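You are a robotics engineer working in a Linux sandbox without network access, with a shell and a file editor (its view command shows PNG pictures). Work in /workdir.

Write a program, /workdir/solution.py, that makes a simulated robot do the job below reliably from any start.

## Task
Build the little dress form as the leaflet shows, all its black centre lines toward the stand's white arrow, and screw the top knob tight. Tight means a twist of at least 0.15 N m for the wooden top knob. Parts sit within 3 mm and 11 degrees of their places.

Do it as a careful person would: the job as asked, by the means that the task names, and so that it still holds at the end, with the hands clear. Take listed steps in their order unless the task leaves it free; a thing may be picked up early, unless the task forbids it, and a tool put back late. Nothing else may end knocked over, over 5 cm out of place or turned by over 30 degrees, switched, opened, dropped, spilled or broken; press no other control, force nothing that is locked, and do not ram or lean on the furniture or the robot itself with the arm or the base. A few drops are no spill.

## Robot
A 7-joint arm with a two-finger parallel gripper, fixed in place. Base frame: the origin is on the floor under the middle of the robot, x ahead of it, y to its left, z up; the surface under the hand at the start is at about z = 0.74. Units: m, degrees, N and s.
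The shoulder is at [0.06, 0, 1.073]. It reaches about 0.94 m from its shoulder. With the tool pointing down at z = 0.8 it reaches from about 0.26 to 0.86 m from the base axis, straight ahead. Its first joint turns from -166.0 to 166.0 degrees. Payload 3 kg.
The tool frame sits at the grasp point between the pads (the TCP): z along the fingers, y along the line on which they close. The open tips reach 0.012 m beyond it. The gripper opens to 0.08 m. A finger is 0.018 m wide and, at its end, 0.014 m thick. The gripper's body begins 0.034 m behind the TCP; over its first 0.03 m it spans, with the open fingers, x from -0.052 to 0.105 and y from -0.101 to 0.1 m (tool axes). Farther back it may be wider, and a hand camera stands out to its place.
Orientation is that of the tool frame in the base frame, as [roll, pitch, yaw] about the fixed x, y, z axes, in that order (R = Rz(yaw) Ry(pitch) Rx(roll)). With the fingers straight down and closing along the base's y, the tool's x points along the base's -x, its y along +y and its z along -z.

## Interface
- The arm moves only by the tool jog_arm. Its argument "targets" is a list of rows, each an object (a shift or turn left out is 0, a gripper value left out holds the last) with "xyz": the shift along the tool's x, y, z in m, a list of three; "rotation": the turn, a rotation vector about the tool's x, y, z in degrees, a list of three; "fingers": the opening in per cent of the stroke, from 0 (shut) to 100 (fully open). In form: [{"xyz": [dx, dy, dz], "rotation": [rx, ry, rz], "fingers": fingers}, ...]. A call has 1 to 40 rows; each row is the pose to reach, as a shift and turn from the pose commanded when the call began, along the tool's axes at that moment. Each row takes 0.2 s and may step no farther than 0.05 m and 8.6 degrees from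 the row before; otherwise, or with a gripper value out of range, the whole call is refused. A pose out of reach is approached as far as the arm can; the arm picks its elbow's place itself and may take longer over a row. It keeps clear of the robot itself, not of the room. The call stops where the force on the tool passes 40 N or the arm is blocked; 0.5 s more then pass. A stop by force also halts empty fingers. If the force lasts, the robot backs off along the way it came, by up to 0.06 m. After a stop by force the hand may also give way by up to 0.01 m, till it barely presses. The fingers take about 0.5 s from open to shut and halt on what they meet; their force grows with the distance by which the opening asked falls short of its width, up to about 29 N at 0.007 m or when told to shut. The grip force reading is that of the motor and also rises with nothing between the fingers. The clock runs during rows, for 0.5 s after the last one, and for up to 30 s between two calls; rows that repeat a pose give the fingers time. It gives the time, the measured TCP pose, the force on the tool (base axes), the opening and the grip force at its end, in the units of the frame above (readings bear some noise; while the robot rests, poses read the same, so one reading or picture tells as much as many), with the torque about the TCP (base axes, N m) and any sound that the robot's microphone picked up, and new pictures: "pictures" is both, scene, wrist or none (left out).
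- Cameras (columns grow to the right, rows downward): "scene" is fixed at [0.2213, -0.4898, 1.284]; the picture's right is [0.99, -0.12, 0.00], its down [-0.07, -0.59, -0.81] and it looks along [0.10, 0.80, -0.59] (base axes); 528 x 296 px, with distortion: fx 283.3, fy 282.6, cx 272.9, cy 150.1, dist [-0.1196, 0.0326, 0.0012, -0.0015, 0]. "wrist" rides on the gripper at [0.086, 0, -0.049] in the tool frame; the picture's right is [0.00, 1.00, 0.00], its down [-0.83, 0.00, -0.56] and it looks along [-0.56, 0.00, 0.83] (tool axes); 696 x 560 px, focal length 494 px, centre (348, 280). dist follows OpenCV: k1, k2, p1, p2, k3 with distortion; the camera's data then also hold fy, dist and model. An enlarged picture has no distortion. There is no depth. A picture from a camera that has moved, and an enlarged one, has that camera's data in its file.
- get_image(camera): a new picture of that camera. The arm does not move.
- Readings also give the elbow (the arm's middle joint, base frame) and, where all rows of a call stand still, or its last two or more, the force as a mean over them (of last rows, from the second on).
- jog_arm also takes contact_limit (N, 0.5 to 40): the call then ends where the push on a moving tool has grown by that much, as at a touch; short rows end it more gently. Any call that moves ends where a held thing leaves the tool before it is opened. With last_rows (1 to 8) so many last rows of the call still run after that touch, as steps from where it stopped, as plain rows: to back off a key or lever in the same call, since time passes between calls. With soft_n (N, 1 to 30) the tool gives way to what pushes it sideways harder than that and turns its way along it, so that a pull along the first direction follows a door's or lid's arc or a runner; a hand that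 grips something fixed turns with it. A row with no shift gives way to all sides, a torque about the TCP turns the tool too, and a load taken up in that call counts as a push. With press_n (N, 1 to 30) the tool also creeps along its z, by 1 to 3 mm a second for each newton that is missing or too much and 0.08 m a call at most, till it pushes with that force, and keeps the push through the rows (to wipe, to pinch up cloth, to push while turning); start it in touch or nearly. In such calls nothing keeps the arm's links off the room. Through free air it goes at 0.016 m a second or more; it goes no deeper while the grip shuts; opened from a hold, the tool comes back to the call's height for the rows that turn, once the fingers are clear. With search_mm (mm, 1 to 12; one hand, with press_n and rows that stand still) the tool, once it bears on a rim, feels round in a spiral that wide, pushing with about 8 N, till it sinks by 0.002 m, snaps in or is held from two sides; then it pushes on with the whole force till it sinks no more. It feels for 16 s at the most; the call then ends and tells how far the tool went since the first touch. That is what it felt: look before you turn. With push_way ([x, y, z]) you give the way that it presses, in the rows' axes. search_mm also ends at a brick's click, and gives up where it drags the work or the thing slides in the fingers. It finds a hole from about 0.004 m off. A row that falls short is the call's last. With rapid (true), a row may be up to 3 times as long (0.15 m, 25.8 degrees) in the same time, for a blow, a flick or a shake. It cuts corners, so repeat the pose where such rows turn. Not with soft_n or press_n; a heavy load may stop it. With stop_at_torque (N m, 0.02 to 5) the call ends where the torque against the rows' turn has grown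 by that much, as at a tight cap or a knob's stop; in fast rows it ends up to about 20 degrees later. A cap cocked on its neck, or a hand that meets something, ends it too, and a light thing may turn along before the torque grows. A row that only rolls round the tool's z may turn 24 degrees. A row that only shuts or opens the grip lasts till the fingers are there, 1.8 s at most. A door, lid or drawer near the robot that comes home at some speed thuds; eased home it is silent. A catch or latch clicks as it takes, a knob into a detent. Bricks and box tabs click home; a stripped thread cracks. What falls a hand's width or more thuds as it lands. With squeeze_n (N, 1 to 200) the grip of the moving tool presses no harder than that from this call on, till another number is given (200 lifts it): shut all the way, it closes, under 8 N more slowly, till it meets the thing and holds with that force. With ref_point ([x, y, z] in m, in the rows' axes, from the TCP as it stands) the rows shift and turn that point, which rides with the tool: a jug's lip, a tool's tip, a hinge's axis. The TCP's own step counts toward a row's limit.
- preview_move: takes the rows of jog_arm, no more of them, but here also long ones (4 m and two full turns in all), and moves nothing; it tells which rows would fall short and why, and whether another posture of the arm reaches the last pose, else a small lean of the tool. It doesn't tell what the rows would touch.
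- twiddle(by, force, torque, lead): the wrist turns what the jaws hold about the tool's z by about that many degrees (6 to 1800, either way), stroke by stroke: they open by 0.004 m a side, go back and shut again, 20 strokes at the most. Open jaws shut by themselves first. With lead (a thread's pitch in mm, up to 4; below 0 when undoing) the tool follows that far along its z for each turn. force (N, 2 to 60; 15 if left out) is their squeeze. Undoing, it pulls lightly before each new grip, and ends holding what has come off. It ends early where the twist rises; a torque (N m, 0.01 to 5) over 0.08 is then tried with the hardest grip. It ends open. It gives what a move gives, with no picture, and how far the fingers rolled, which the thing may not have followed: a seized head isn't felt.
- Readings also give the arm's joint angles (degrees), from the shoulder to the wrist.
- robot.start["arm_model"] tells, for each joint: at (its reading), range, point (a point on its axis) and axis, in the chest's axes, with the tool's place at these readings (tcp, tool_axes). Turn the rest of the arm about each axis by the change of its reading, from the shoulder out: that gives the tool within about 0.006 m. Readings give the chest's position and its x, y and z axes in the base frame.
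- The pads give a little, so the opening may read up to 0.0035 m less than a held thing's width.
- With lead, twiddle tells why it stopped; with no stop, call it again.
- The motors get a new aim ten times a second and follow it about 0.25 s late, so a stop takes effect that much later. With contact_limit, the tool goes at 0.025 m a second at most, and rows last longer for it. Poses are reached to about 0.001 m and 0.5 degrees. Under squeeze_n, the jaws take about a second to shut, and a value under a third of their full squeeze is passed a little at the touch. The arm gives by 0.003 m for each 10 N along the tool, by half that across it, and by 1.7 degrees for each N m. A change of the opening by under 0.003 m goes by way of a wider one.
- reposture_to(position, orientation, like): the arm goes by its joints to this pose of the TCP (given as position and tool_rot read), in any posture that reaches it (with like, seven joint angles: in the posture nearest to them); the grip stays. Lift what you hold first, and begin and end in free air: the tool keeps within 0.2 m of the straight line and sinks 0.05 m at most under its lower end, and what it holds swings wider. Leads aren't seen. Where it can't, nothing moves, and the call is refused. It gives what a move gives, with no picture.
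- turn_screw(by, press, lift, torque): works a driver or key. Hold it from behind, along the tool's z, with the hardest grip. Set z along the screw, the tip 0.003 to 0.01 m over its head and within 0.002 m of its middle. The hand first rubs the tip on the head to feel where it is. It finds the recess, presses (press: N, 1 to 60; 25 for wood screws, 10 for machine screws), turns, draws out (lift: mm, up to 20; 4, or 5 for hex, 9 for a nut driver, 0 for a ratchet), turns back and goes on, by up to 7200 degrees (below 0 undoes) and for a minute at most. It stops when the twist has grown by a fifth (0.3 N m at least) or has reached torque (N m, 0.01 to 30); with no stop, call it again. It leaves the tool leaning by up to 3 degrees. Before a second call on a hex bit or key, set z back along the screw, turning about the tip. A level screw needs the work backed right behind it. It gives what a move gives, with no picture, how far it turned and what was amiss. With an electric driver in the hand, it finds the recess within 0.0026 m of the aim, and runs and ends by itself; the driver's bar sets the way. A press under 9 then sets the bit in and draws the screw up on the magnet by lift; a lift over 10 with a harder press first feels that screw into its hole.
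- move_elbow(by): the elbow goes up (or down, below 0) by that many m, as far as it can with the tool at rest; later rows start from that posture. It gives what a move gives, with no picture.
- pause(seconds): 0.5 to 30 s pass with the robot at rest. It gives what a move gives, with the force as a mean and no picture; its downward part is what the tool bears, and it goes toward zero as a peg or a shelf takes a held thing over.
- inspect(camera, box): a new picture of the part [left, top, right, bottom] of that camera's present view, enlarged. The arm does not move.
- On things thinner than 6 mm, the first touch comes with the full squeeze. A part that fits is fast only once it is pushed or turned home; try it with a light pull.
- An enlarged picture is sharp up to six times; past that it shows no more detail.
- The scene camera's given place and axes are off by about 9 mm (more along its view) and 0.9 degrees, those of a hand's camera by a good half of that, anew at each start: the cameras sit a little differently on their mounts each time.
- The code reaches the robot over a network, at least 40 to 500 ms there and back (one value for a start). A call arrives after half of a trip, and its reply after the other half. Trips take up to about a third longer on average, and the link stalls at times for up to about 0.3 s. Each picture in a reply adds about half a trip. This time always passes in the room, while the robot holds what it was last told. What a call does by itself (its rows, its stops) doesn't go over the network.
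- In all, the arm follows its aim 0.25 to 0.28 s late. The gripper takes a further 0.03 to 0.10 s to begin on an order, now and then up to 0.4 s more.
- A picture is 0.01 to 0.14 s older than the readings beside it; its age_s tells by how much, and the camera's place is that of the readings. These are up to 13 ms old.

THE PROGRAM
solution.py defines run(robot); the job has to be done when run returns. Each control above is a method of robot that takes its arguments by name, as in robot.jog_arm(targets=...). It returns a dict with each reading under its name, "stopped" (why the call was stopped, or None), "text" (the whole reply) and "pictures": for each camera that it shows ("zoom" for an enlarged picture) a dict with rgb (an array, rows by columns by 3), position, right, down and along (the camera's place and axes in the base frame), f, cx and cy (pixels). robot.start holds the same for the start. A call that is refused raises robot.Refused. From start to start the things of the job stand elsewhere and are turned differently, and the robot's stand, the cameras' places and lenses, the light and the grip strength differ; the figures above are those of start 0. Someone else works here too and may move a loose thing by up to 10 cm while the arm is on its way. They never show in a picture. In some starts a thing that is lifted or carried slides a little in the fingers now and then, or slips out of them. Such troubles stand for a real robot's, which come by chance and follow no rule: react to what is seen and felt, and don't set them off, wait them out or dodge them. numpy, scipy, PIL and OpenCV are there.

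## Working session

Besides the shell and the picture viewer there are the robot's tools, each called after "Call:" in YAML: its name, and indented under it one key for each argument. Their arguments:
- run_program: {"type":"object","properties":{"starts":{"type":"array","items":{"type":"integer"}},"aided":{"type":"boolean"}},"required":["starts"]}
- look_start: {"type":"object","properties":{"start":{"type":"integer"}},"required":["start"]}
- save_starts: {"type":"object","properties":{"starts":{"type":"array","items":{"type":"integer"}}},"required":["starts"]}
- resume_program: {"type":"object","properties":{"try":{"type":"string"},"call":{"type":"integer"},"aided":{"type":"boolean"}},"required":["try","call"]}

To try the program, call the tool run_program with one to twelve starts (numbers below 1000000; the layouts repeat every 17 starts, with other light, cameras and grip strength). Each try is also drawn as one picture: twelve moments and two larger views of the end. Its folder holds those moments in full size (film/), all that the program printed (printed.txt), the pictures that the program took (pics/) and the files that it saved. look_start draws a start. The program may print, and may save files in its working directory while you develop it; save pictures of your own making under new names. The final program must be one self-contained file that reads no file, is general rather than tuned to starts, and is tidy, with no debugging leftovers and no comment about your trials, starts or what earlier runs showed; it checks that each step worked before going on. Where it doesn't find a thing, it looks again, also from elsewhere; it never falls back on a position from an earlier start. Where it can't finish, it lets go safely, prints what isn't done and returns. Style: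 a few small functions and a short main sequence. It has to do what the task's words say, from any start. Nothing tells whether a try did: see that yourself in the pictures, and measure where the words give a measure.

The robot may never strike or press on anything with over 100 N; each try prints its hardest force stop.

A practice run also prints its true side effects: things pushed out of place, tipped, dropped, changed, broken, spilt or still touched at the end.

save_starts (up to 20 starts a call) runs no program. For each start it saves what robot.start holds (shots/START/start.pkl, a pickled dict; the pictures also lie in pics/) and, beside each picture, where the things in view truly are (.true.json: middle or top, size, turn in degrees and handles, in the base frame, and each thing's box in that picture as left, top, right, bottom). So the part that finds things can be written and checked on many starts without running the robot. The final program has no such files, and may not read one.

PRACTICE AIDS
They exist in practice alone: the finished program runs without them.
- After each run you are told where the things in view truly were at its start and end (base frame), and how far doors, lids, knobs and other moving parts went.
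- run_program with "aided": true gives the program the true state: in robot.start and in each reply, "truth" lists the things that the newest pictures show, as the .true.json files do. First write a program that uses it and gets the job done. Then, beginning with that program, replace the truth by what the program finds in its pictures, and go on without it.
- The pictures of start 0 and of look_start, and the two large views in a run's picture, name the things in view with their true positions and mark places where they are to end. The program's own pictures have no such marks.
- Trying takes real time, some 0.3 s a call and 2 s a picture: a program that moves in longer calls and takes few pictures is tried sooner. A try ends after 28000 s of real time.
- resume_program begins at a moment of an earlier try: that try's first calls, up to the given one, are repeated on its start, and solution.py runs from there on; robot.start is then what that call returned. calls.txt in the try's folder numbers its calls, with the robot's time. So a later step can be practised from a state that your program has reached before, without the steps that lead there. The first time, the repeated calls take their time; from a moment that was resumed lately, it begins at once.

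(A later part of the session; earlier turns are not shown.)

```bash
cd /workdir && cat src/a_geometry.py src/b_shapes.py
```

```text
"""Builds the quarter-scale dress form of the leaflet, guided by the hand camera and by touch."""
import itertools
from contextlib import suppress
from dataclasses import dataclass, replace

import cv2
import numpy as np
from scipy import ndimage
from scipy.spatial import cKDTree
from scipy.spatial.transform import Rotation

MM = 0.001
UP = np.array([0.0, 0.0, 1.0])
TABLE_Z = 0.74
ARM_ROOT = np.array([0.06, 0.0, 1.073])


class Setback(Exception):
    """A step did not work; it may be tried again."""


# ---------------------------------------------------------------- poses (4 x 4 matrices)

def frame(position=(0, 0, 0), turn=(0, 0, 0)):
    """The pose with that position and that rotation vector (degrees)."""
    pose = np.eye(4)
    pose[:3, :3] = Rotation.from_rotvec(np.array(turn, float), degrees=True).as_matrix()
    pose[:3, 3] = position
    return pose


def upright(xy, z, yaw):
    return frame([xy[0], xy[1], z], [0, 0, yaw])


def apply(pose, points):
    return np.asarray(points, float) @ pose[:3, :3].T + pose[:3, 3]


def inverse(pose):
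    return np.linalg.inv(pose)


def raised(pose, height):
    return frame(height * UP) @ pose


def turn_of(pose):
    return Rotation.from_matrix(pose[:3, :3]).as_rotvec(degrees=True)


def bearing(vector):
    return np.degrees(np.arctan2(vector[1], vector[0]))


def toward(angle):
    return np.array([np.cos(np.radians(angle)), np.sin(np.radians(angle)), 0.0])


def wrap(angle, low=-180.0):
    return (angle - low) % 360 + low


def distance(a, b):
    """Horizontal distance between two poses."""
    return np.linalg.norm(a[:2, 3] - b[:2, 3])


def unit(vector):
    return vector / np.linalg.norm(vector)


def tilt(pose):
    return np.degrees(np.arccos(np.clip(abs(pose[2, 2]), 0, 1)))


# ---------------------------------------------------------------- what the things look like
# Sizes are in mm; a thing's x points to its front and its z up from its foot.
# A paint is two tones (see `tones`), relative to the table cloth: as it looks dull and in glare.

def paint(*tone, glare=None):
    return np.array([*tone, *(glare or tone)], float)


LINEN, BLACK, HOLE = paint(0.33, 0.5, 0), paint(-0.55, 0.42, 0.1), paint(-0.48, 0.6, -0.12)
BEECH, WALNUT, BORE = paint(0.13, 0.71, -0.12), paint(-0.2, 1.03, -0.1), paint(-0.25, 0.72, -0.1)
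IRON, WHITE, POST = paint(-0.2, 0.37, 0.19), paint(0.47, 0.38, 0.17), paint(-0.3, 0.1, 0.05, glare=(0.2, 0.3, 0.15))
BRASS, STEEL = paint(0, 0.75, -0.5, glare=(0.6, 0.45, 0)), paint(0, 0.37, 0.17, glare=(0.55, 0.37, 0.17))
BLUE, RED, GREEN, YELLOW = paint(0, -0.2, 0.75), paint(-0.05, 1.9, 0), paint(-0.1, -0.3, -0.35), paint(0.25, 0.8, -0.65)
SHADE = paint(-0.42, -0.06, -0.03)


class Shape:
    """A pile of flat painted plates. Drawn from the lowest up, they hide one another rightly."""

    def __init__(self, plates):
        self.plates = plates
        self.heights = MM * np.array([z for z, _, _ in plates], float)
        self.paints = np.array([colour for _, _, colour in plates], np.float32)
        self.points = MM * np.vstack([np.column_stack([rim, np.full(len(rim), z)]) for z, rim, _ in plates])
        self.starts = np.cumsum([0] + [len(rim) for _, rim, _ in plates])
        self.high = self.points.max(0)
        self.corners = np.array(list(itertools.product(*zip(self.points.min(0), self.high))))
        rims = np.split(self.points, self.starts[1:-1])
        dense = np.vstack([np.vstack(np.linspace(rim, np.roll(rim, 1, 0), 2 + 36 // len(rim))) for rim in rims])[::-1]
        self.cloud = dense[np.unique(np.round(dense / (4 * MM)) @ [1, 1e3, 1e6], return_index=True)[1]]

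    def carrying(self, loads):
        """This shape together with others, given as (shape, nearly upright pose on this one)."""
        moved = [(z + pose[2, 3] / MM, rim @ pose[:2, :2].T + z * pose[:2, 2] + pose[:2, 3] / MM, colour)
                 for shape, pose in loads for z, rim, colour in shape.plates]
        return Shape(self.plates + moved)


def oval(a, b, power=2.0):
    rays = np.array([toward(angle)[:2] for angle in range(0, 360, 10)])
    return rays / np.sum(abs(rays) ** power, 1, keepdims=True) ** (1 / power) * [a, b]


def oblong(a, b):
    return np.array([[a, b], [-a, b], [-a, -b], [a, -b]], float)


def loft(profile, rim, colour, at=(0, 0)):
    """Plates through rows of (height, half depth, half width); steep walls lie in shade."""
    heights, depths, widths = np.array(profile, float).T
    z = np.linspace(heights[0], heights[-1], int(np.ptp(heights) / 0.75) + 2)
    a, b = np.interp(z, heights, depths), np.interp(z, heights, widths)
    shade = 1 - np.sin(np.arctan(-np.gradient((a + b) / 2, z))).clip(0)
    shade[-1] = 0
    return [(z[i], rim(a[i], b[i]) + at, colour + shade[i] * SHADE) for i in range(len(z))]


def block(a, b, low, high, colour, at=(0, 0)):
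    return loft([(low, a, b), (high, a, b)], oblong, colour, at)


def turned(profile, colour, at=(0, 0)):
    return loft([(z, radius, radius) for z, radius in profile], oval, colour, at)


def section(profile, band=None, line_on_top=True):
    """A linen slice of the body, with its band, its black centre line and its square hole."""
    top, plates = profile[-1][0], []
    for z, rim, colour in loft(profile, lambda a, b: oval(a, b, 2.5), LINEN):
        if band is not None and abs(z - top / 2) < 2.6:
            colour = colour - LINEN + band
        front = rim[:, 0].max()
        back = 5.5 if line_on_top else front - (3 if z < top else 0)
        plates += [(z, rim, colour), (z, oblong((front - back) / 2, 1.6) + [(front + back) / 2, 0], BLACK)]
    return plates + [(top, oblong(5.5, 5.5), HOLE)]


def ring(radius, bore, colour):
    return turned([(0, radius), (6, radius)], colour) + [(6, oval(bore, bore), BORE)]


def socket(y):
    return block(6.2, 6.2, 17, 25, BRASS, (0, y)) + [(25, oblong(3.5, 3.5) + (0, y), HOLE)]


SHAPES = {name: Shape(plates) for name, plates in {
    'brass ring': ring(22.5, 7.5, BRASS),
    'hip': section([(0, 27, 44), (18, 28, 46), (36, 25.5, 42)], BLUE),
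    'waist': section([(0, 25.5, 42), (16, 24, 39), (32, 24.5, 40)], RED),
    'rib': section([(0, 24.5, 40), (14, 26, 42), (28, 27.5, 44.5)], GREEN),
    'chest': section([(0, 27.5, 44.5), (16, 29, 48), (32, 27, 49)], YELLOW),
    'shoulder': section([(0, 27, 49), (6, 26, 50), (13, 24, 55), (18, 22, 53), (24, 18, 38), (30, 14, 18)],
                        line_on_top=False) + socket(43) + socket(-43),
    'neck': section([(0, 16, 17.5), (8, 14.5, 15), (20, 14.5, 14.5)]),
    'steel ring': ring(15, 3.5, STEEL),
    'knob': turned([(0, 8), (10, 8), (14, 13.5), (23.5, 13.5), (28.5, 9), (31, 2)], WALNUT),
    'arm': turned([(-137, 4), (-134, 7), (-70, 10), (-10, 12), (1, 11), (7, 5)], LINEN, (26, 0))
           + block(10.5, 5, 0, 3, STEEL, (6.5, 0)) + block(3, 3, -20, 0, STEEL),
    'stand': turned([(0, 66), (5, 66), (20, 10.5), (50, 10.5)], IRON)
             + [(15, np.array([[60, 0], [35, 11], [35, -11]]), WHITE)]
             + loft([(50, 5, 5), (228, 5, 5), (232, 3, 3)], oblong, POST)
             + turned([(232, 3), (246, 3), (249, 1.8)], STEEL),
    'ring rest': block(62.5, 22, 0, 2, BEECH) + block(11, 11, 2, 8, BEECH, (-32, 0)) + block(11, 11, 2, 8, BEECH, (37.5, 0)),
    'arm rest': block(34, 34, 0, 8, IRON) + block(11, 11, 8, 134, BEECH) + block(27, 12, 134, 160, BEECH),
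}.items()}
ARMS = ('first arm', 'second arm')
SHAPES.update(dict.fromkeys(ARMS, SHAPES.pop('arm')))


@dataclass(eq=False)
class Thing:
    """A shape at a pose, and how well its edges agreed with the pictures there (0 to 1)."""
    shape: Shape
    pose: np.ndarray
    agreement: float = 0.0

    @property
    def place(self):
        return self.pose[:3, 3]

    @property
    def cloud(self):
        return apply(self.pose, self.shape.cloud)
```

```bash
cd /workdir && cat src/c_vision.py
```

```text
# ---------------------------------------------------------------- fitting shapes to pictures

def tones(rgb):
    """Brightness, redness and blueness as logarithms, so that a change of light only shifts them."""
    red, green, blue = np.moveaxis(np.log(np.asarray(rgb, np.float32) + 12), -1, 0)
    return np.stack([(red + green + blue) / 5, 2 * (red - green), 1.2 * (blue - green)], -1)


def sample(image, spots):
    return cv2.remap(image, spots.astype(np.float32), None, cv2.INTER_LINEAR)


@dataclass
class View:
    """A picture in tones, the pixels that no finger hides (`seen`), and the camera that took it."""
    image: np.ndarray
    seen: np.ndarray
    camera: np.ndarray
    focal: float
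    centre: np.ndarray

    def pixels(self, points):
        local = (points - self.camera[:3, 3]) @ self.camera[:3, :3]
        return self.centre + self.focal * local[..., :2] / np.maximum(local[..., 2:], 0.005)

    def shows(self, points):
        return sample(self.seen, self.pixels(np.atleast_2d(points))[None])[0] > 0

    def window(self, points, grain, margin):
        """The part of the picture around the points, with pixels no finer than `grain` there."""
        native = np.median(np.linalg.norm(points - self.camera[:3, 3], axis=1)) / self.focal
        scale = min(1.0, native / grain)
        spots = self.pixels(points)
        low = np.maximum(spots.min(0) - margin / scale, 0).astype(int)
        high = np.minimum(spots.max(0) + margin / scale, self.seen.shape[::-1]).astype(int)
        if min(high - low) * scale < 8:
            return None
        image, seen = (cv2.resize(layer[low[1]:high[1], low[0]:high[0]], None, fx=scale, fy=scale,
                                  interpolation=cv2.INTER_AREA) for layer in (self.image, self.seen))
        return View(image, seen, self.camera, self.focal * scale, (self.centre - low + 0.5) * scale - 0.5)


def draw(things, view, fine=2):
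    """How the view would show the things on the cloth: paints, and each pixel's height on the first thing."""
    size, plates = np.array(view.seen.shape[::-1]), []
    for thing in things:
        bounds = view.pixels(apply(thing.pose, thing.shape.corners))
        if all(bounds.max(0) > 0) and all(bounds.min(0) < size):
            shape = thing.shape
            spots = (((view.pixels(apply(thing.pose, shape.points)) + 0.5) * fine - 0.5) * 16).round().astype(np.int32)
            plates += [(thing.place[2] + z, spots[a:b], colour, z if thing is things[0] else np.nan)
                       for z, a, b, colour in zip(shape.heights, shape.starts, shape.starts[1:], shape.paints)
                       if thing.place[2] + z < view.camera[2, 3] - 0.02]
    plates.sort(key=lambda plate: plate[0])
    canvas = np.zeros(fine * size[::-1], np.uint16)
    for number, plate in enumerate(plates, 1):
        cv2.fillConvexPoly(canvas, plate[1], number, shift=4)
    paints = np.array([np.zeros(6)] + [plate[2] for plate in plates], np.float32)
    heights = np.array([np.nan] + [plate[3] for plate in plates])
    topmost = cv2.dilate(canvas, np.ones((fine + 2, fine + 2)))[fine // 2::fine, fine // 2::fine]
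    return cv2.resize(paints.take(canvas, 0), None, fx=1 / fine, fy=1 / fine, interpolation=cv2.INTER_LINEAR), heights[topmost]


def outline(drawn, usable):
    """Pixels on the sharp edges of a drawing, and the direction across each."""
    dx, dy = (cv2.Sobel(drawn, -1, *order, scale=1 / 8) for order in ((1, 0), (0, 1)))
    xx, xy, yy = (np.einsum('rck,rck->rc', a, b) for a, b in ((dx, dx), (dx, dy), (dy, dy)))
    strength = np.hypot(xx - yy, 2 * xy)
    rows, columns = np.nonzero((strength > 0.14 ** 2) & usable)
    angle = np.arctan2(2 * xy[rows, columns], (xx - yy)[rows, columns]) / 2
    spots, normals = np.column_stack([columns, rows]), np.column_stack([np.cos(angle), np.sin(angle)])
    if not len(spots):
        return spots, normals
    crest = strength[rows, columns] >= sample(strength, spots[:, None] + [[-1], [1]] * normals[:, None]).max(1)
    return spots[crest], normals[crest]


@dataclass
class Edges:
    """Points on a thing's edges, and the lines of a view on which they were found."""
    view: View
    points: np.ndarray
    normals: np.ndarray
    found: np.ndarray
    weights: np.ndarray
    agreement: np.ndarray


def match_edges(thing, around, view, grain, reach):
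    """Seeks each drawn edge of the thing in the picture, up to `reach` pixels to either side."""
    view = view.window(thing.cloud, grain, reach + 6)
    if view is None:
        return None
    drawn, heights = draw([thing, *around], view)
    drawn = cv2.GaussianBlur(drawn, (0, 0), 0.7)
    spots, normals = outline(drawn, np.isfinite(heights) & (cv2.erode(view.seen, np.ones((5, 5)), borderValue=0) > 0))
    if len(spots) < 12:
        return None

    def slopes(image, half):
        return np.diff(sample(image, spots[:, None] + np.arange(-half, half + 1)[:, None] * normals[:, None]), axis=1)

    wanted = np.stack([slopes(drawn[..., :3], 2), slopes(drawn[..., 3:], 2)])
    wanted /= np.linalg.norm(wanted, axis=(2, 3), keepdims=True) + 0.01
    shown = slopes(cv2.GaussianBlur(view.image, (0, 0), 0.6), reach + 2)
    shown = np.lib.stride_tricks.sliding_window_view(shown, 4, axis=1)
    overlap = np.einsum('lnkc,nsck->lns', wanted, shown).max(0)
    likeness = overlap / np.sqrt((shown ** 2).sum((2, 3)) + 0.06 ** 2)
    shifts, each = np.arange(-reach, reach + 1), np.arange(len(spots))
    best = np.argmax(likeness + 0.3 * np.tanh(3 * overlap) - 0.2 * (shifts / reach) ** 2, 1).clip(1, 2 * reach - 1)
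    left, peak, right = (overlap[each, best + k] for k in (-1, 0, 1))
    shift = shifts[best] + np.clip((right - left) / np.maximum(4 * peak - 2 * left - 2 * right, 1e-6), -1, 1)
    camera = inverse(thing.pose) @ view.camera
    rays = np.column_stack([(spots - view.centre) / view.focal, np.ones(len(spots))]) @ camera[:3, :3].T
    points = camera[:3, 3] + rays * ((heights[spots[:, 1], spots[:, 0]] - camera[2, 3]) / rays[:, 2])[:, None]
    weights = np.clip(2 * likeness[each, best] - 0.8, 0, 1) * min(1, 100 / len(spots))
    return Edges(view, points, normals, spots + shift[:, None] * normals, weights, likeness[:, reach].clip(0))


def edge_equations(edges, pose, pivot, camera):
    """The misses in pixels, and their slopes by a step (mm, degrees) of the pivot and of the camera."""
    seen = apply(inverse(camera) @ pose, edges.points)
    flat = seen[:, :2] / seen[:, 2:]
    misses = np.sum((edges.view.centre + edges.view.focal * flat - edges.found) * edges.normals, 1)
    slope = np.column_stack([edges.normals, -np.sum(edges.normals * flat, 1)]) * edges.view.focal / seen[:, 2:]
    own, lever = slope @ camera[:3, :3].T @ pivot[:3, :3], apply(inverse(pivot) @ pose, edges.points)
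    degree = np.radians(1)
    return misses, np.hstack([own * MM, np.cross(lever, own) * degree, -slope * MM, -np.cross(seen, slope) * degree])


def nudge(step):
    return frame(step[:3] * MM, step[3:])


FIXED, ON_TABLE, ROUND_ON_TABLE = (0,) * 6, (20, 20, 0, 0, 0, 20), (20, 20, 0, 0, 0, 0)
CAMERA_PLAY = (6, 6, 12, 1, 1, 1)
WIDE = ((2.5 * MM, 10), (2 * MM, 7))
ROUGH = ((2 * MM, 5), (1.2 * MM, 3), (0.8 * MM, 2))
FINE = ((2 * MM, 5), (1.2 * MM, 4), (0.6 * MM, 4), (0.3 * MM, 3), (0.3 * MM, 2))


def adjust(things, views, stages, play=ON_TABLE, around=(), pivot=None, camera_play=FIXED):
    """Moves the things, and the camera on its mount, till the drawn edges lie on the pictured ones.

    A play is the freedom along and about the axes of the pivot, in mm and degrees. Returns the
    camera's step and the evidence: above 0 where more edges were found than missed.
    """
    starts, pivots = [t.pose for t in things], [t.pose if pivot is None else pivot for t in things]
    scale, steps = np.array([*play * len(things), *camera_play], float), np.zeros(6 * len(things) + 6)
    shift = np.eye(4)
    for grain, reach in stages:
        matches = [(i, view.camera, edges) for i, thing in enumerate(things) for view in views
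                   if (edges := match_edges(thing, [t for t in (*things, *around) if t is not thing],
                                            replace(view, camera=view.camera @ shift), grain, reach))]
        for tolerance in (reach / 2, reach / 3, reach / 4, reach / 4):
            normal, pull = np.eye(len(steps)), -steps
            for i, camera, edges in matches:
                own = np.r_[6 * i:6 * i + 6, len(steps) - 6:len(steps)]
                misses, slopes = edge_equations(edges, things[i].pose, pivots[i], camera @ shift)
                slopes, weights = slopes * scale[own], edges.weights / (1 + (misses / tolerance) ** 2)
                normal[np.ix_(own, own)] += slopes.T * weights @ slopes
                pull[own] -= slopes.T * weights @ misses
            steps = steps + np.linalg.solve(normal, pull)
            *moves, shift = (nudge(step) for step in (steps * scale).reshape(-1, 6))
            for thing, start, centre, move in zip(things, starts, pivots, moves):
                thing.pose = centre @ move @ inverse(centre) @ start
    evidence = 0.0
    for i, thing in enumerate(things):
        agreement = np.concatenate([np.zeros(5)] + [edges.agreement for j, _, edges in matches if j == i])
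        thing.agreement, evidence = agreement.mean(), evidence + np.sum(agreement - 0.45)
    return shift, evidence
```

```bash
cd /workdir && cat src/d_table.py src/e_reach.py src/f_hand.py
```

```text
# ---------------------------------------------------------------- the table and what stands on it

CELL, LEAFLET_SLOPE = 4 * MM, 0.5
CELLS = np.stack(np.meshgrid(np.arange(-0.6, 1.15, CELL), np.arange(-0.7, 1.15, CELL), [TABLE_Z + 15 * MM]), -1)[:, :, 0]


def disc(cells):
    return cv2.getStructuringElement(cv2.MORPH_ELLIPSE, (cells, cells))


class Table:
    """A chart of the table: its edges, and where the pictures show bare cloth or something unknown."""

    def __init__(self, views, known=()):
        hues = [cv2.GaussianBlur(view.image[..., 1:], (0, 0), 1.2) for view in views]
        every = np.vstack([hue[::4, ::4].reshape(-1, 2) for hue in hues])
        self.cloth = np.median(every[every[:, 0] < np.percentile(every[:, 0], 12) + 0.07], 0)
        self.bare, looked = np.zeros((2, *CELLS.shape[:2]), bool)
        for view, hue in zip(views, hues):
            spots, seen = view.pixels(CELLS), view.seen.copy()
            green = (hue[..., 0] < self.cloth[0] + 0.19) & (abs(hue[..., 1] - self.cloth[1]) < 0.12) & (seen > 0)
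            self.bare |= cv2.morphologyEx(sample(green.astype(np.uint8), spots), cv2.MORPH_OPEN, disc(4)) > 0
            for thing in known:
                cover = cv2.convexHull(view.pixels(thing.cloud).astype(np.int32))
                cv2.fillConvexPoly(seen, cover, 0)
            looked |= cv2.erode(sample(seen, spots), disc(7)) > 0
        self.find_edges()
        local = apply(inverse(self.pose), CELLS)[..., :2]
        self.inside = np.all((local > 2 * CELL) & (local < self.size - 2 * CELL), -1)
        self.covered = cv2.morphologyEx((self.inside & looked & ~self.bare).astype(np.uint8), cv2.MORPH_OPEN, disc(3))

    def find_edges(self):
        """The table's pose (at its near right corner, x into its depth) and size, as far as seen."""
        pieces, _ = ndimage.label(self.bare)
        cloth = CELLS[pieces == np.argmax(np.bincount(pieces[self.bare]))]
        rim = cv2.approxPolyDP(cv2.convexHull(cloth[:, :2].astype(np.float32)), 2 * CELL, True)[:, 0]
        sides = np.roll(rim, -1, 0) - rim
        inward = np.column_stack([-sides[:, 1], sides[:, 0]])
        facing = np.sum(inward * (rim - ARM_ROOT[:2]), 1) > 0
        turn = upright((0, 0), TABLE_Z, bearing(inward[np.argmax(np.linalg.norm(sides, axis=1) * facing)]))
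        local = apply(inverse(turn), cloth)[:, :2]
        self.pose, self.size = turn @ frame([*local.min(0), 0]), np.ptp(local, axis=0)

    def holds(self, points):
        """Whether the points lie over the table, well away from its edges."""
        local = apply(inverse(self.pose), points)[:, :2]
        return np.all((local > 0.03) & (local < self.size - 0.03))

    def blobs(self):
        """The middle and the half width of everything that covers the cloth."""
        width = cv2.GaussianBlur(cv2.distanceTransform(self.covered, cv2.DIST_L2, 5) * CELL, (0, 0), 1)
        peaks, count = ndimage.label((width >= cv2.dilate(width, disc(11))) & (width > CELL))
        found = []
        for k in np.argsort(-np.array(ndimage.maximum(width, peaks, range(1, count + 1)))) + 1:
            middle = np.array([*CELLS[peaks == k].mean(0)[:2], TABLE_Z])
            if all(np.linalg.norm(middle - other) > 0.02 for other, _ in found):
                found.append((middle, width[peaks == k].max()))
        return found

    def walls(self):
        """Points on walls, which may stand at all edges but the near one."""
        (depth, length), heights = self.size, np.arange(0, 0.7, 0.025)
        foot = [(x, y) for x in np.arange(-0.3, depth, 0.015) for y in (0, length)]
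        foot += [(depth, y) for y in np.arange(0, length, 0.015)]
        return apply(self.pose, [(x, y, z) for x, y in foot for z in heights])

    def clutter(self):
        """Points on unknown things: small ones are low, a large one is a leaflet that leans back."""
        pieces, count = ndimage.label(self.covered)
        clouds = [np.zeros((0, 3))]
        for k in range(1, count + 1):
            local = apply(inverse(self.pose), CELLS[pieces == k]) * [1, 1, 0] + 0.025 * UP
            if len(local) * CELL ** 2 > 0.012:
                strips = ((local[:, 1] - local[:, 1].min()) / (2 * CELL)).astype(int)
                feet = ndimage.grey_opening(ndimage.minimum(local[:, 0], strips, np.arange(strips.max() + 1)), 7)
                local = [(foot + z * LEAFLET_SLOPE, local[:, 1].min() + (2 * strip + 1) * CELL, z)
                         for strip, foot in enumerate(feet) for z in np.arange(0, 0.28, 2 * CELL)]
            clouds.append(apply(self.pose, local))
        return np.vstack(clouds)


def guess_poses(shape, yaws, spot, views):
    """For each yaw, how much the shape resembles the steepest view near a spot, and at which pose."""
    top, radius = spot + min(shape.high[2], 0.025) * UP, max(shape.high[:2])
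    rim = np.array([toward(angle) for angle in range(0, 360, 45)])
    view = max(views, key=lambda v: v.shows(top + radius * rim).mean() - np.linalg.norm((v.camera[:3, 3] - spot)[:2]))
    window = view.window(top + (0.03 + 1.5 * radius) * rim, radius / 20, 2)
    if window is None:
        return []
    guesses, body = [], shape.cloud[shape.cloud[:, 2] < 0.04]
    for yaw in yaws:
        pose = upright(spot, spot[2], yaw)
        spots = window.pixels(apply(pose, body))
        low, high = np.maximum(spots.min(0) - 3, 0).astype(int), np.maximum(spots.max(0) + 4, 0).astype(int)
        drawn = draw([Thing(shape, pose)], window, 1)[0][low[1]:high[1], low[0]:high[0]]
        if min(drawn.shape[:2]) < 8:
            continue
        pattern = cv2.GaussianBlur(drawn[..., :3] + drawn[..., 3:], (0, 0), 0.7)
        _, likeness, _, corner = cv2.minMaxLoc(cv2.matchTemplate(window.image, pattern, cv2.TM_CCOEFF_NORMED))
        ray = window.camera[:3, :3] @ [*(window.pixels(top) + corner - low - window.centre) / window.focal, 1]
        place = window.camera[:3, 3] + ray * (top[2] - window.camera[2, 3]) / ray[2]
        guesses.append((likeness, upright(place, spot[2], yaw), view))
    return sorted(guesses, key=lambda guess: -guess[0])


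def hue_miss(thing, view, cloth):
    """How far the hues inside the thing's outline are from its own."""
    window = view.window(thing.cloud, 1.5 * MM, 2)
    if window is None:
        return 1.0
    drawn, heights = draw([thing], window, 1)
    inside = cv2.erode(np.isfinite(heights) * window.seen, disc(5)) > 0
    misses = np.linalg.norm(drawn[inside].reshape(-1, 2, 3)[..., 1:] - (window.image[inside][:, None, 1:] - cloth), axis=2)
    return np.median(np.append(misses.min(1), 1))


def candidates(shape, is_round, blobs, views, cloth):
    """The shape, fitted in one view at each of the blobs that resemble it most."""
    half_width = min(np.ptp(shape.cloud[shape.cloud[:, 2] < 0.02, :2], axis=0)) / 2
    yaws, play = ([0], ROUND_ON_TABLE) if is_round else (range(0, 360, 12), ON_TABLE)
    guesses = [guess for spot, width in blobs if 0.3 < width / half_width < 1.7
               for guess in guess_poses(shape, yaws, spot, views)[:1]]
    guesses.sort(key=lambda guess: hue_miss(Thing(shape, guess[1]), guess[2], cloth) - guess[0])
    for _, pose, view in guesses[:4]:
        thing = Thing(shape, pose)
        adjust([thing], [view], ROUGH[:2], play)
        if thing.agreement > 0.25 and hue_miss(thing, view, cloth) < 0.35:
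            yield thing


def best_facing(thing, facings, views, play):
    """The thing fitted to all views, in the best of the turns in which it looks alike."""
    turns = [Thing(thing.shape, thing.pose @ frame(turn=[0, 0, facing])) for facing in facings]
    return max(turns, key=lambda turned_thing: adjust([turned_thing], views, ROUGH, play)[1])


# ---------------------------------------------------------------- where the arm can go

UPPER_ARM, FOREARM, LONGEST_SPAN = 0.3266, 0.3928, 0.712
TRAVEL_Z, ROOM = 1.075, 5 * MM
HAND_BOXES = MM * np.array([
    [[-22, -102, -100], [22, 102, -34]], [[-54, -33, -100], [0, 33, -44]], [[-38, -100, -115], [0, 40, -85]],
    [[70, -18, -90], [111, 18, -48]], [[0, -15, -110], [100, 15, -74]], [[0, -30, -160], [90, 30, -107]]])
HAND_CORNERS = np.array([corner for box in HAND_BOXES for corner in itertools.product(*box.T)])


def finger_boxes(gap):
    boxes = MM * np.array([[[-9, 0, -12], [9, 16, 12]], [[-11, 0, -34], [11, 27, -12]]]) + [0, gap / 2, 0]
    return np.vstack([boxes, np.sort(boxes * [1, -1, 1], axis=1)])


def hand_pose(position, heading, lean=0):
    """Fingers down and the camera looking along `heading`; a lean swings the fingertips that way too."""
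    return frame(position, [0, 0, heading]) @ frame(turn=[0, 180 - lean, 0])


def heading_of(pose):
    return bearing(pose[:3, 1]) - 90


def polar(pose):
    """Distance and bearing from the arm's first joint."""
    offset = pose[:2, 3] - ARM_ROOT[:2]
    return np.linalg.norm(offset), bearing(offset)


def around_robot(radius, angle, z):
    return np.array([*(ARM_ROOT + radius * toward(angle))[:2], z])


class Posture:
    """The arm, elbow up, with the tool at a pose."""

    def __init__(self, pose):
        along, outward = pose[:3, 2], toward(polar(pose)[1])
        knuckle, forearm = pose[:3, 3] - 0.207 * along, outward
        crossing = np.cross(np.eye(3), -along)
        for _ in range(3):
            side = unit(crossing @ (forearm + outward * forearm[2] ** 4))
            back = crossing @ side
            wrist = knuckle + 0.088 * back
            self.span = np.linalg.norm(wrist - ARM_ROOT)
            out = (wrist - ARM_ROOT) / self.span
            ahead = min((UPPER_ARM ** 2 - FOREARM ** 2 + self.span ** 2) / (2 * self.span), UPPER_ARM)
            elbow = ARM_ROOT + ahead * out + np.sqrt(max(0, UPPER_ARM ** 2 - ahead ** 2)) * unit(UP - out[2] * out)
            line = unit(wrist - elbow)
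            forearm = unit(line - 0.215 * unit(UP - line[2] * line))
        self.last_joint = wrap(-bearing(back @ pose[:3, :3]), -225)
        self.possible = 0.25 < self.span < LONGEST_SPAN and forearm @ back < 0.4 and -200 < self.last_joint < 110
        self.capsules = [(knuckle + 0.09 * along, knuckle - 0.04 * along, 0.047), (knuckle, wrist, 0.057), (wrist, elbow, 0.06),
                         (wrist + 0.075 * side, wrist + 0.07 * side - 0.18 * forearm, 0.056)]


def within_reach(pose):
    """The pose, drawn toward the robot as far as the arm's length calls for."""
    while Posture(pose).span > LONGEST_SPAN - 4 * MM and polar(pose)[0] > 0.4:
        pose = frame(-5 * MM * toward(polar(pose)[1])) @ pose
    return pose


def box_distances(boxes, points):
    outside = np.maximum(boxes[:, :1] - points, points - boxes[:, 1:]).clip(0)
    return np.sqrt(np.einsum('bpk,bpk->bp', outside, outside).min(initial=1))


def clearance(pose, gap, cloud):
    """How far hand and arm stay from the points and the table; the fingers may come nearer by ROOM."""
    posture = Posture(pose)
    if not posture.possible:
        return -1.0
    near = apply(inverse(pose), cloud[np.abs(cloud - pose[:3, 3]).max(1) < 0.19])
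    room = [box_distances(HAND_BOXES, near), apply(pose, HAND_CORNERS)[:, 2].min() - TABLE_Z,
            (box_distances(finger_boxes(gap), near) or -ROOM) + ROOM]
    high = cloud[cloud[:, 2] > pose[2, 3]]
    for start, end, radius in posture.capsules:
        share = ((high - start) @ (end - start) / np.sum((end - start) ** 2)).clip(0, 1)
        room.append(np.linalg.norm(high - start - share[:, None] * (end - start), axis=1).min(initial=1) - radius)
    return min(room)


def between(start, goal, spin=0.0):
    """Poses one row apart, in a straight line to the goal; `spin` is the turn about the vertical."""
    turn, shift = turn_of(inverse(start) @ frame(turn=[0, 0, -spin]) @ goal), goal[:3, 3] - start[:3, 3]
    count = int(max(np.linalg.norm(shift) / 0.033, (np.linalg.norm(turn) + abs(spin)) / 7.5)) + 1
    return [frame(start[:3, 3] + share * shift, [0, 0, share * spin]) @ frame(turn=turn_of(start)) @ frame(turn=share * turn)
            for share in np.arange(1, count + 1) / count]


def through(waypoints):
    return [pose for start, goal in zip(waypoints, waypoints[1:]) for pose in between(start, goal)]


def swing(start, goal, last_joint):
    """Poses in an arc around the robot, turning the way that the last joint allows."""
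    (near, first), (far, last) = polar(start), polar(goal)
    rough = wrap(last - first) + last_joint - Posture(goal).last_joint
    poses = between(start, goal, rough + wrap(heading_of(goal) - heading_of(start) - rough))
    for share, pose in zip(np.arange(1, len(poses)) / len(poses), poses):
        pose[:2, 3] = around_robot(near + share * (far - near), first + share * wrap(last - first), 0)[:2]
    return [*map(within_reach, poses[:-1]), goal]


def at_height(pose, z):
    return raised(pose, z - pose[2, 3])


def way_up(pose, height=TRAVEL_Z):
    """Poses from this one to the travel height: straight up as far as the arm reaches, then inward too."""
    height = max(height, pose[2, 3])
    straight = [p for z in np.linspace(pose[2, 3], height, 12) if Posture(p := at_height(pose, z)).span < LONGEST_SPAN - 2 * MM]
    return [*straight[-1:], within_reach(at_height(pose, height))]


# ---------------------------------------------------------------- moving the hand and taking pictures

def camera_pose(picture):
    axes = np.column_stack([picture['right'], picture['down'], picture['along']])
    return frame(picture['position'], Rotation.from_matrix(axes).as_rotvec(degrees=True))


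class Hand:
    """The robot's tool, and its camera at the pose `mount` on it."""

    def __init__(self, robot):
        self.robot, self.reading = robot, robot.start
        self.mount, self.calibrated, self.holding, self.walls = None, False, False, np.zeros((0, 3))

    @property
    def pose(self):
        turn = Rotation.from_euler('xyz', self.reading['tool_rot'], degrees=True)
        return frame(self.reading['position'], turn.as_rotvec(degrees=True))

    @property
    def gap(self):
        return self.reading['finger_gap']

    @property
    def down(self):
        """Straight down, in the tool's axes."""
        return (-self.pose[2, :3]).tolist()

    def note(self, reading):
        self.reading = reading
        if self.holding and self.gap < 4 * MM:
            self.holding = False
            raise Setback('it slipped out of the fingers')
        return reading['stopped']

    def call(self, control, **arguments):
        try:
            return self.note(getattr(self.robot, control)(**arguments))
        except self.robot.Refused as refusal:
            raise Setback(f'a move was refused: {refusal}') from None

    def follow(self, poses, **options):
        """Goes through the poses; tells why it stopped, if it did."""
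        for first in range(0, len(poses), 20):
            steps = [inverse(self.pose) @ pose for pose in poses[first:first + 20]]
            rows = [{'xyz': step[:3, 3].tolist(), 'rotation': turn_of(step).tolist()} for step in steps]
            if stopped := self.call('jog_arm', targets=rows, **options):
                return stopped
        return None

    def glide(self, poses):
        """Goes through poses in free air."""
        stopped = self.follow(poses)
        if np.linalg.norm(self.pose[:3, 3] - poses[-1][:3, 3]) > 8 * MM:
            raise Setback(f'the hand did not get through: {stopped}')

    def move(self, *waypoints):
        self.glide(through([self.pose, *waypoints]))

    def settle(self, goal):
        """Moves, and corrects what the move left over sideways."""
        self.move(goal)
        for _ in range(5):
            if distance(self.pose, goal) > 0.5 * MM:
                self.move(frame(goal[:3, 3] - self.pose[:3, 3]) @ self.pose)

    def lower(self, z, force=3):
        """Goes straight down to that height or till it feels that force; returns how much of the way is left."""
        self.follow(between(self.pose, at_height(self.pose, z)), contact_limit=force)
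        return self.pose[2, 3] - z

    def rise(self, height=TRAVEL_Z):
        if self.pose[2, 3] < height - 5 * MM:
            self.move(*way_up(self.pose, height))

    def travel(self, goal):
        """Goes over everything to a pose; near a wall it does its turning over the middle of the table."""
        self.rise()
        joint = self.reading['joint angles'][6]
        poses = swing(self.pose, goal, joint)
        if min(clearance(pose, self.gap, self.walls) for pose in poses) < min(0.02, clearance(goal, self.gap, self.walls)):
            middle = around_robot(0.45, 50, max(self.pose[2, 3], goal[2, 3]))
            before, after = (hand_pose(middle, 50 - np.clip(angle, -190, 100)) for angle in (joint, Posture(goal).last_joint))
            poses = swing(self.pose, before, joint) + swing(before, after, joint) + swing(after, goal, Posture(after).last_joint)
        for stretch in np.array_split(poses, len(poses) // 16 + 1):
            self.glide(stretch)
            self.straighten()

    def straighten(self):
        """Brings the elbow back over the line from shoulder to hand, if it has wandered aside."""
        _, shoulder, twist, elbow, _, wrist, _ = self.reading['joint angles']
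        if abs(twist) > 18:
            like = [float(polar(self.pose)[1]), shoulder, 0, elbow, 0, wrist, float(Posture(self.pose).last_joint)]
            with suppress(self.robot.Refused):
                self.note(self.robot.reposture_to(position=self.reading['position'], orientation=self.reading['tool_rot'], like=like))

    def open(self, gap=0.08):
        self.holding = False
        self.call('jog_arm', targets=[{'fingers': float(min(100, gap / 0.0008))}] * 2)

    def grip(self, width):
        self.call('jog_arm', targets=[{'fingers': 0}])
        if not width - 5 * MM < self.gap < width + 3 * MM:
            found = self.gap
            self.open(max(width, found) + 0.016)
            raise Setback(f'the fingers closed to {found / MM:.0f} mm, not {width / MM:.0f}')
        self.holding = True

    def look(self):
        """A view from the hand camera, once the arm has come to rest."""
        self.call('jog_arm', targets=[{}] * 3, pictures='wrist')
        picture = self.reading['pictures']['wrist']
        if self.mount is None:
            self.mount = inverse(self.pose) @ camera_pose(picture)
        view = View(tones(picture['rgb']), np.ones(picture['rgb'].shape[:2], np.uint8), self.pose @ self.mount,
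                    picture['f'], np.array([picture['cx'], picture['cy']]) - 0.5)
        slack = np.array([[-1], [1]]) * (1.5 * MM if self.calibrated else 6 * MM)
        for box in finger_boxes(self.gap) + slack:
            corners = apply(self.pose, list(itertools.product(*box.T)))
            cv2.fillConvexPoly(view.seen, cv2.convexHull(view.pixels(corners).astype(np.int32)), 0)
        return view
```

```bash
cd /workdir && cat src/g_bench.py src/h_plan.py
```

```text
# ---------------------------------------------------------------- the parts, and what is known of the bench

@dataclass
class Part:
    """The height of a part's seat on the stand, and how it is held (mm and degrees, in its own axes)."""
    seat: float
    width: float
    fingertips: float
    headings: tuple
    middle: float = 0.0


ANY, SQUARE, ACROSS = tuple(range(0, 360, 15)), (0, 90, 180, 270), (90, 270)
ALONG_HOOK = (0, 180, 15, -15, 165, 195, 28, -28, 152, 208)
PARTS = {
    'brass ring': Part(50, 45, -3, ANY), 'hip': Part(56, 56, 18, ACROSS), 'waist': Part(92, 50, 14, ACROSS),
    'rib': Part(124, 55, 10, ACROSS), 'chest': Part(152, 58, 14, ACROSS), 'shoulder': Part(184, 53, 4, ACROSS),
    'neck': Part(214, 31, 5, SQUARE), 'steel ring': Part(234, 30, -3, SQUARE), 'knob': Part(240, 27, 9, ANY),
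    **dict.fromkeys(ARMS, Part(209, 24, -15, ALONG_HOOK, middle=26))}
STEPS = tuple(PARTS)
PARTS.update({'stand': Part(0, 10, 208, SQUARE), 'arm rest': Part(0, 24, 142, (0, 180)), 'ring rest': Part(0, 0, 0, ANY, 6)})
RINGS = ('brass ring', 'steel ring')
ROUND = (*RINGS, 'knob')
HANGING = frame(turn=[0, 2.2, 0])
AS_DELIVERED = {
    'brass ring': ('ring rest', frame([-32 * MM, 0, 8 * MM])),
    'steel ring': ('ring rest', frame([37.5 * MM, 0, 8 * MM])),
    'first arm': ('arm rest', frame([17 * MM, 0, 160 * MM]) @ HANGING),
    'second arm': ('arm rest', frame([-17 * MM, 0, 160 * MM], [0, 0, 180]) @ HANGING)}
FACINGS = {'neck': SQUARE, 'stand': range(0, 360, 20), 'arm rest': (0, 90), **dict.fromkeys(ROUND, (0,))}
SURE, LIKELY = 0.5, 0.36


def play_of(name, sideways=20, upward=0):
    """How a thing may differ from where it is expected: mm along, and degrees about, its own axes."""
    return (0.2, 0.2, upward, 0.2, 0.2, 3) if name in ARMS else (sideways, sideways, upward, 0, 0, 20 * (name not in ROUND))


def overviews(angles):
    """Hand poses that look out over the table from near the robot."""
    return [hand_pose(around_robot(0.45, angle, 1.2), angle, -15) for angle in angles]


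def back_views(angles):
    """Hand poses that look down on the far side of the table."""
    return [hand_pose(around_robot(0.66, angle, 1.2), angle + 180, -22) for angle in angles]


def close_views(stand, headings=None):
    """Hand poses that look down on the stand, from three sides unless headings are given."""
    headings = headings or polar(stand.pose)[1] + np.array([-95, 20, 140])
    return [within_reach(hand_pose(stand.place + 0.34 * UP + 0.025 * toward(heading), heading, -5)) for heading in headings]


class Bench:
    """Where the things are, which of them carries which, and what else is in the way."""

    def __init__(self, hand):
        self.hand, self.table, self.fixtures = hand, None, None
        self.things = {name: Thing(shape, np.eye(4)) for name, shape in SHAPES.items()}
        self.carriers, self.found, self.homes = {}, set(), {}
        for name, (carrier, pose) in AS_DELIVERED.items():
            self.carriers[name], self.things[name].pose = carrier, pose

    def group(self, name):
        """The names of a thing and of what it carries."""
        return [name] + [rider for rider, carrier in self.carriers.items() if carrier == name]

    def whole(self, name):
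        """A thing and what it carries, as one."""
        base, *riders = (self.things[member] for member in self.group(name))
        loads = [(rider.shape, inverse(base.pose) @ rider.pose) for rider in riders]
        return Thing(base.shape.carrying(loads) if loads else base.shape, base.pose)

    def put(self, name, pose):
        step = pose @ inverse(self.things[name].pose)
        for member in self.group(name):
            self.things[member].pose = step @ self.things[member].pose

    def loosen(self, name):
        """Notes that a thing has left its place."""
        self.carriers.pop(name, None)
        self.found.discard(name)

    def is_found(self, name):
        return self.carriers.get(name, name) in self.found

    def is_fitted(self, name):
        return self.carriers.get(name) == 'stand'

    def others(self, *names):
        """The things that have been found, but for these."""
        return [thing for name, thing in self.things.items() if name not in names and self.is_found(name)]

    def standing(self):
        return [name for name in self.things if name not in self.carriers]

    def seats(self, name):
        """The poses in which a part may sit on the form."""
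        if name not in ARMS:
            seat = raised(self.things['stand'].pose, PARTS[name].seat * MM)
            return [seat @ frame(turn=[0, 0, turn]) for turn in (range(0, 360, 30) if name in ROUND else [0])]
        sockets = [self.things['shoulder'].pose @ frame([0, side * 43 * MM, 25 * MM], [0, 0, side * 90]) for side in (1, -1)]
        return [socket for socket in sockets if all(distance(socket, self.things[arm].pose) > 0.01 for arm in ARMS if self.is_fitted(arm))]

    def look_from(self, poses):
        views = []
        for pose in poses:
            if clearance(pose, self.hand.gap, self.hand.walls) > 0.02:
                self.hand.travel(pose)
                views.append(self.hand.look())
        return views

    def confirm(self, name, views, play=None, pivot=None, enough=LIKELY):
        """Whether the views show the thing about where it was; if so, its pose is corrected."""
        thing = self.whole(name)
        adjust([thing], views, FINE, play or play_of(name), self.others(*self.group(name)), pivot)
        if thing.agreement > enough:
            self.put(name, thing.pose)
        return thing.agreement > enough

    def confirm_on(self, name, carrier, place, views):
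        """Whether the views show the part at that place on a carrier; if so, it is noted as carried."""
        part = self.things[name]
        part.pose, self.carriers[name] = place, carrier
        if self.confirm(carrier, views):
            place = part.pose
            if self.confirm(name, views, play_of(name, 0.15, 5) if carrier == 'stand' else None, enough=0.43):
                miss = inverse(place) @ part.pose
                if abs(miss[2, 3]) < 4 * MM and np.linalg.norm(turn_of(miss)) < 11:
                    part.pose = at_height(part.pose, place[2, 3])
                    self.found.add(carrier)
                    return True
        self.loosen(name)
        return False

    def calibrate(self, things, views, stages):
        """Finds how the camera sits on its mount, from things that the views show from several sides."""
        shift, _ = adjust(things, views, stages, camera_play=CAMERA_PLAY)
        self.hand.mount = self.hand.mount @ shift
        for view in views:
            view.camera = view.camera @ shift

    def seek_on_table(self, names, views):
        """Seeks things among whatever covers the cloth."""
        table = Table(views, self.others())
        blobs = table.blobs()
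        options = [(name, best_facing(thing, FACINGS.get(name, (0, 180)), views, play_of(name))) for name in names
                   for thing in candidates(self.whole(name).shape, name in ROUND, blobs, views, table.cloth)]
        for name, thing in sorted(options, key=lambda option: -option[1].agreement):
            taken = any(distance(thing.pose, other.pose) < 0.02 for other in self.others())
            if name not in self.found and thing.agreement > SURE and not taken:
                self.put(name, thing.pose)
                self.found.add(name)

    def recognise(self, views):
        """Seeks what is missing, on the table, on the rests and on the form; tells whether all is found."""
        self.seek_on_table([name for name in self.standing() if name not in self.found], views)
        for name in STEPS:
            rest, place = AS_DELIVERED.get(name, (None, None))
            if name in RINGS and self.carriers.get(name) == rest and rest in self.found and not self.confirm(name, views):
                del self.carriers[name]
                self.seek_on_table([name], views)
            places = [(rest, self.things[rest].pose @ place)] if rest in self.found else []
            if 'stand' in self.homes and all(map(self.is_fitted, STEPS[:STEPS.index(name)])):
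                places += [('stand', seat) for seat in self.seats(name)[:2]]
            for carrier, place in places:
                if name not in self.carriers and name not in self.found:
                    self.confirm_on(name, carrier, place, views)
        return all(map(self.is_found, self.things))

    def first_calibration(self, views):
        """Adds close views of the stand, and calibrates the camera on it."""
        table = Table(views)
        stands = list(candidates(SHAPES['stand'], False, table.blobs(), views, table.cloth))
        if not stands:
            raise Setback('the stand is not to be seen')
        stand = max(stands, key=lambda thing: thing.agreement)
        views += self.look_from(close_views(stand))
        self.calibrate([stand], views, WIDE + FINE)
        self.hand.calibrated = True

    def survey(self):
        """Looks over the whole table, and from further places while something is missing."""
        views = self.look_from(overviews((10, 50, 90)))
        if not self.hand.calibrated:
            self.hand.walls = Table(views).walls()
        views += self.look_from(back_views((85, 50, 15)))
        if not self.hand.calibrated:
            self.first_calibration(views)
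        elif 'stand' in self.homes:
            views += self.look_from(close_views(self.things['stand']))
        self.found -= {name for name in self.found if not self.confirm(name, views, enough=SURE)}
        further = [overviews((108, 70, 30, -15)), back_views((0, 32, 68, 105))]
        while not self.recognise(views) and further:
            views += self.look_from(further.pop(0))
        wholes = {name: self.whole(name) for name in self.found}
        self.calibrate(list(wholes.values()), views, FINE)
        for name, whole in wholes.items():
            self.put(name, whole.pose)
            self.homes.setdefault(name, whole.pose)
        self.table = Table(views, self.others())
        self.hand.walls = self.table.walls()
        self.fixtures = np.vstack([self.hand.walls, self.table.clutter()])


# ---------------------------------------------------------------- choosing grips and ways

LEANS = (0, -8, 8, -15, 15, -22, 22, -28, 28)
COMPROMISES = ((12 * MM, LEANS[:3]), (8 * MM, LEANS[:7]), (ROOM, LEANS))
SIDESTEPS = ((12, 0), (2, 0), (2, 55), (2, -55))
LIFT, HIGH_TRAVEL_Z = 0.045, 1.19
STUD_Z, LOWEST_OVER_POST = TABLE_Z + 249 * MM, TABLE_Z + 222 * MM
FARTHEST_STAND, FARTHEST_FROM_HOME = 0.765, 0.041
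LIFTED = ('stand', 'arm rest', 'knob')


def opening(name):
    return (PARTS[name].width + 16) * MM


def holds(name, leans, fingertips, headings):
    return [hand_pose(MM * np.array([PARTS[name].middle, 0, fingertips + toward(abs(lean)) @ [12, 9, 0]]), heading, lean)
            for lean in leans for heading in headings]


def grips(name, leans=LEANS):
    """Poses of the tool in a thing's axes, the most upright first."""
    return holds(name, leans, PARTS[name].fingertips, PARTS[name].headings)


def presses(name):
    """Poses of the tool with its closed fingers on top of a thing."""
    return holds(name, LEANS[:5], 2 if name == 'ring rest' else SHAPES[name].high[2] / MM, ANY)


class Space:
    """The free space for the hand with a thing, among all other things but those named."""

    def __init__(self, bench, name, ignored=(), gap=None):
        self.name, self.load, self.gap = name, bench.whole(name).shape.cloud[::5], opening(name) if gap is None else gap
        self.cloud = np.vstack([bench.fixtures] + [thing.cloud for thing in bench.others(*bench.group(name), *ignored)])
        self.tree = cKDTree(self.cloud)

    def room_around(self, points):
        return self.tree.query(points, distance_upper_bound=0.2)[0].min()

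    def is_clear(self, poses, need, grip=None):
        """Whether the hand has that much room at these poses; with a grip, the thing too."""
        if not Posture(poses[0]).possible:
            return False
        near = self.cloud[np.abs(self.cloud[:, :2] - poses[len(poses) // 2][:2, 3]).max(1) < 0.33]
        return all(clearance(pose, self.gap, near) >= need
                   and (grip is None or self.room_around(apply(pose @ inverse(grip), self.load)) >= need - 2 * MM)
                   for pose in poses)

    def way(self, pose, grip, need):
        """Waypoints from the hold on the thing at that pose up to the travel height; None if there is no room."""
        at, lifted = pose @ grip, raised(pose @ grip, LIFT)
        if self.is_clear([at, lifted], need):
            for step in SIDESTEPS if self.name in ARMS else [(0, 0)]:
                beside = frame(MM * pose[:3, :2] @ step) @ lifted
                onward = [beside, *way_up(beside, HIGH_TRAVEL_Z if self.name in ARMS else TRAVEL_Z)]
                if self.is_clear([beside, *through(onward)], need, grip if self.name in STEPS else None):
                    return [at, lifted, *onward]
        return None


@dataclass
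class Fitting:
    """A grip, the way on which it takes the part out, the number of its seat, and the way from there."""
    grip: np.ndarray
    way_out: list
    seat: int
    way_in: list


def fittings(bench, name, compromises=COMPROMISES):
    """The grips with which a part can be both picked up and fitted, best first."""
    pick = Space(bench, name, ['ring rest'] if name in RINGS else [])
    fit = Space(bench, name, [] if name in ARMS else bench.group('stand'))
    for need, leans in compromises:
        for grip in grips(name, [0] if name == 'knob' else leans):
            way_out = pick.way(bench.things[name].pose, grip, need)
            for number, seat in sorted(enumerate(bench.seats(name) if way_out else []),
                                       key=lambda option: abs(Posture(option[1] @ grip).last_joint + 120)):
                short = 0 if name in ARMS else max(0, LOWEST_OVER_POST - (seat @ grip)[2, 3])
                if way_in := fit.way(raised(seat, short), grip, need):
                    yield Fitting(grip, way_out, number, way_in)
                    break


def other_places(bench, name):
    """Places on the table for a thing, the nearest first; a rest stays near its home."""
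    pose, home, space = bench.things[name].pose, bench.homes.get(name), Space(bench, name)
    for radius, angle, turn in itertools.product(np.arange(0.02, 0.3, 0.02), ANY, (0, 20, -20) if name == 'arm rest' else [0]):
        place = frame(radius * toward(polar(pose)[1] + 180 + angle)) @ pose @ frame(turn=[0, 0, turn])
        if name.endswith('rest') and (distance(place, home) > FARTHEST_FROM_HOME or abs(turn_of(inverse(home) @ place)[2]) > 22):
            continue
        points = apply(place, space.load)
        if bench.table.holds(points) and space.room_around(points) > (0.03 if name == 'stand' else 0.012):
            yield place


def plan_shift(bench, name, suits):
    """How to shift a thing to the nearest place that suits: the hold, its way, the lift and the place."""
    start, space = bench.things[name].pose, Space(bench, name, gap=None if name in LIFTED else 0)
    options = ((hold, space.way(start, hold, need)) for need in (0.012, ROOM)
               for hold in (grips(name) if name in LIFTED else presses(name)))
    options = list(itertools.islice(((hold, way) for hold, way in options if way), 8))
    for place in other_places(bench, name) if options else []:
        bench.put(name, place)
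        suitable = suits()
        bench.put(name, start)
        for (hold, way), lift in itertools.product(options if suitable else [], (0.012, 0.028, 0.055) if name in LIFTED else [0]):
            path = through([raised(start @ hold, lift), raised(place @ hold, lift)])
            if space.is_clear(path, ROOM, hold) and space.way(place, hold, ROOM):
                return hold, way, lift, place
    raise Setback(f'there is no room to take hold of the {name} and move it')
```

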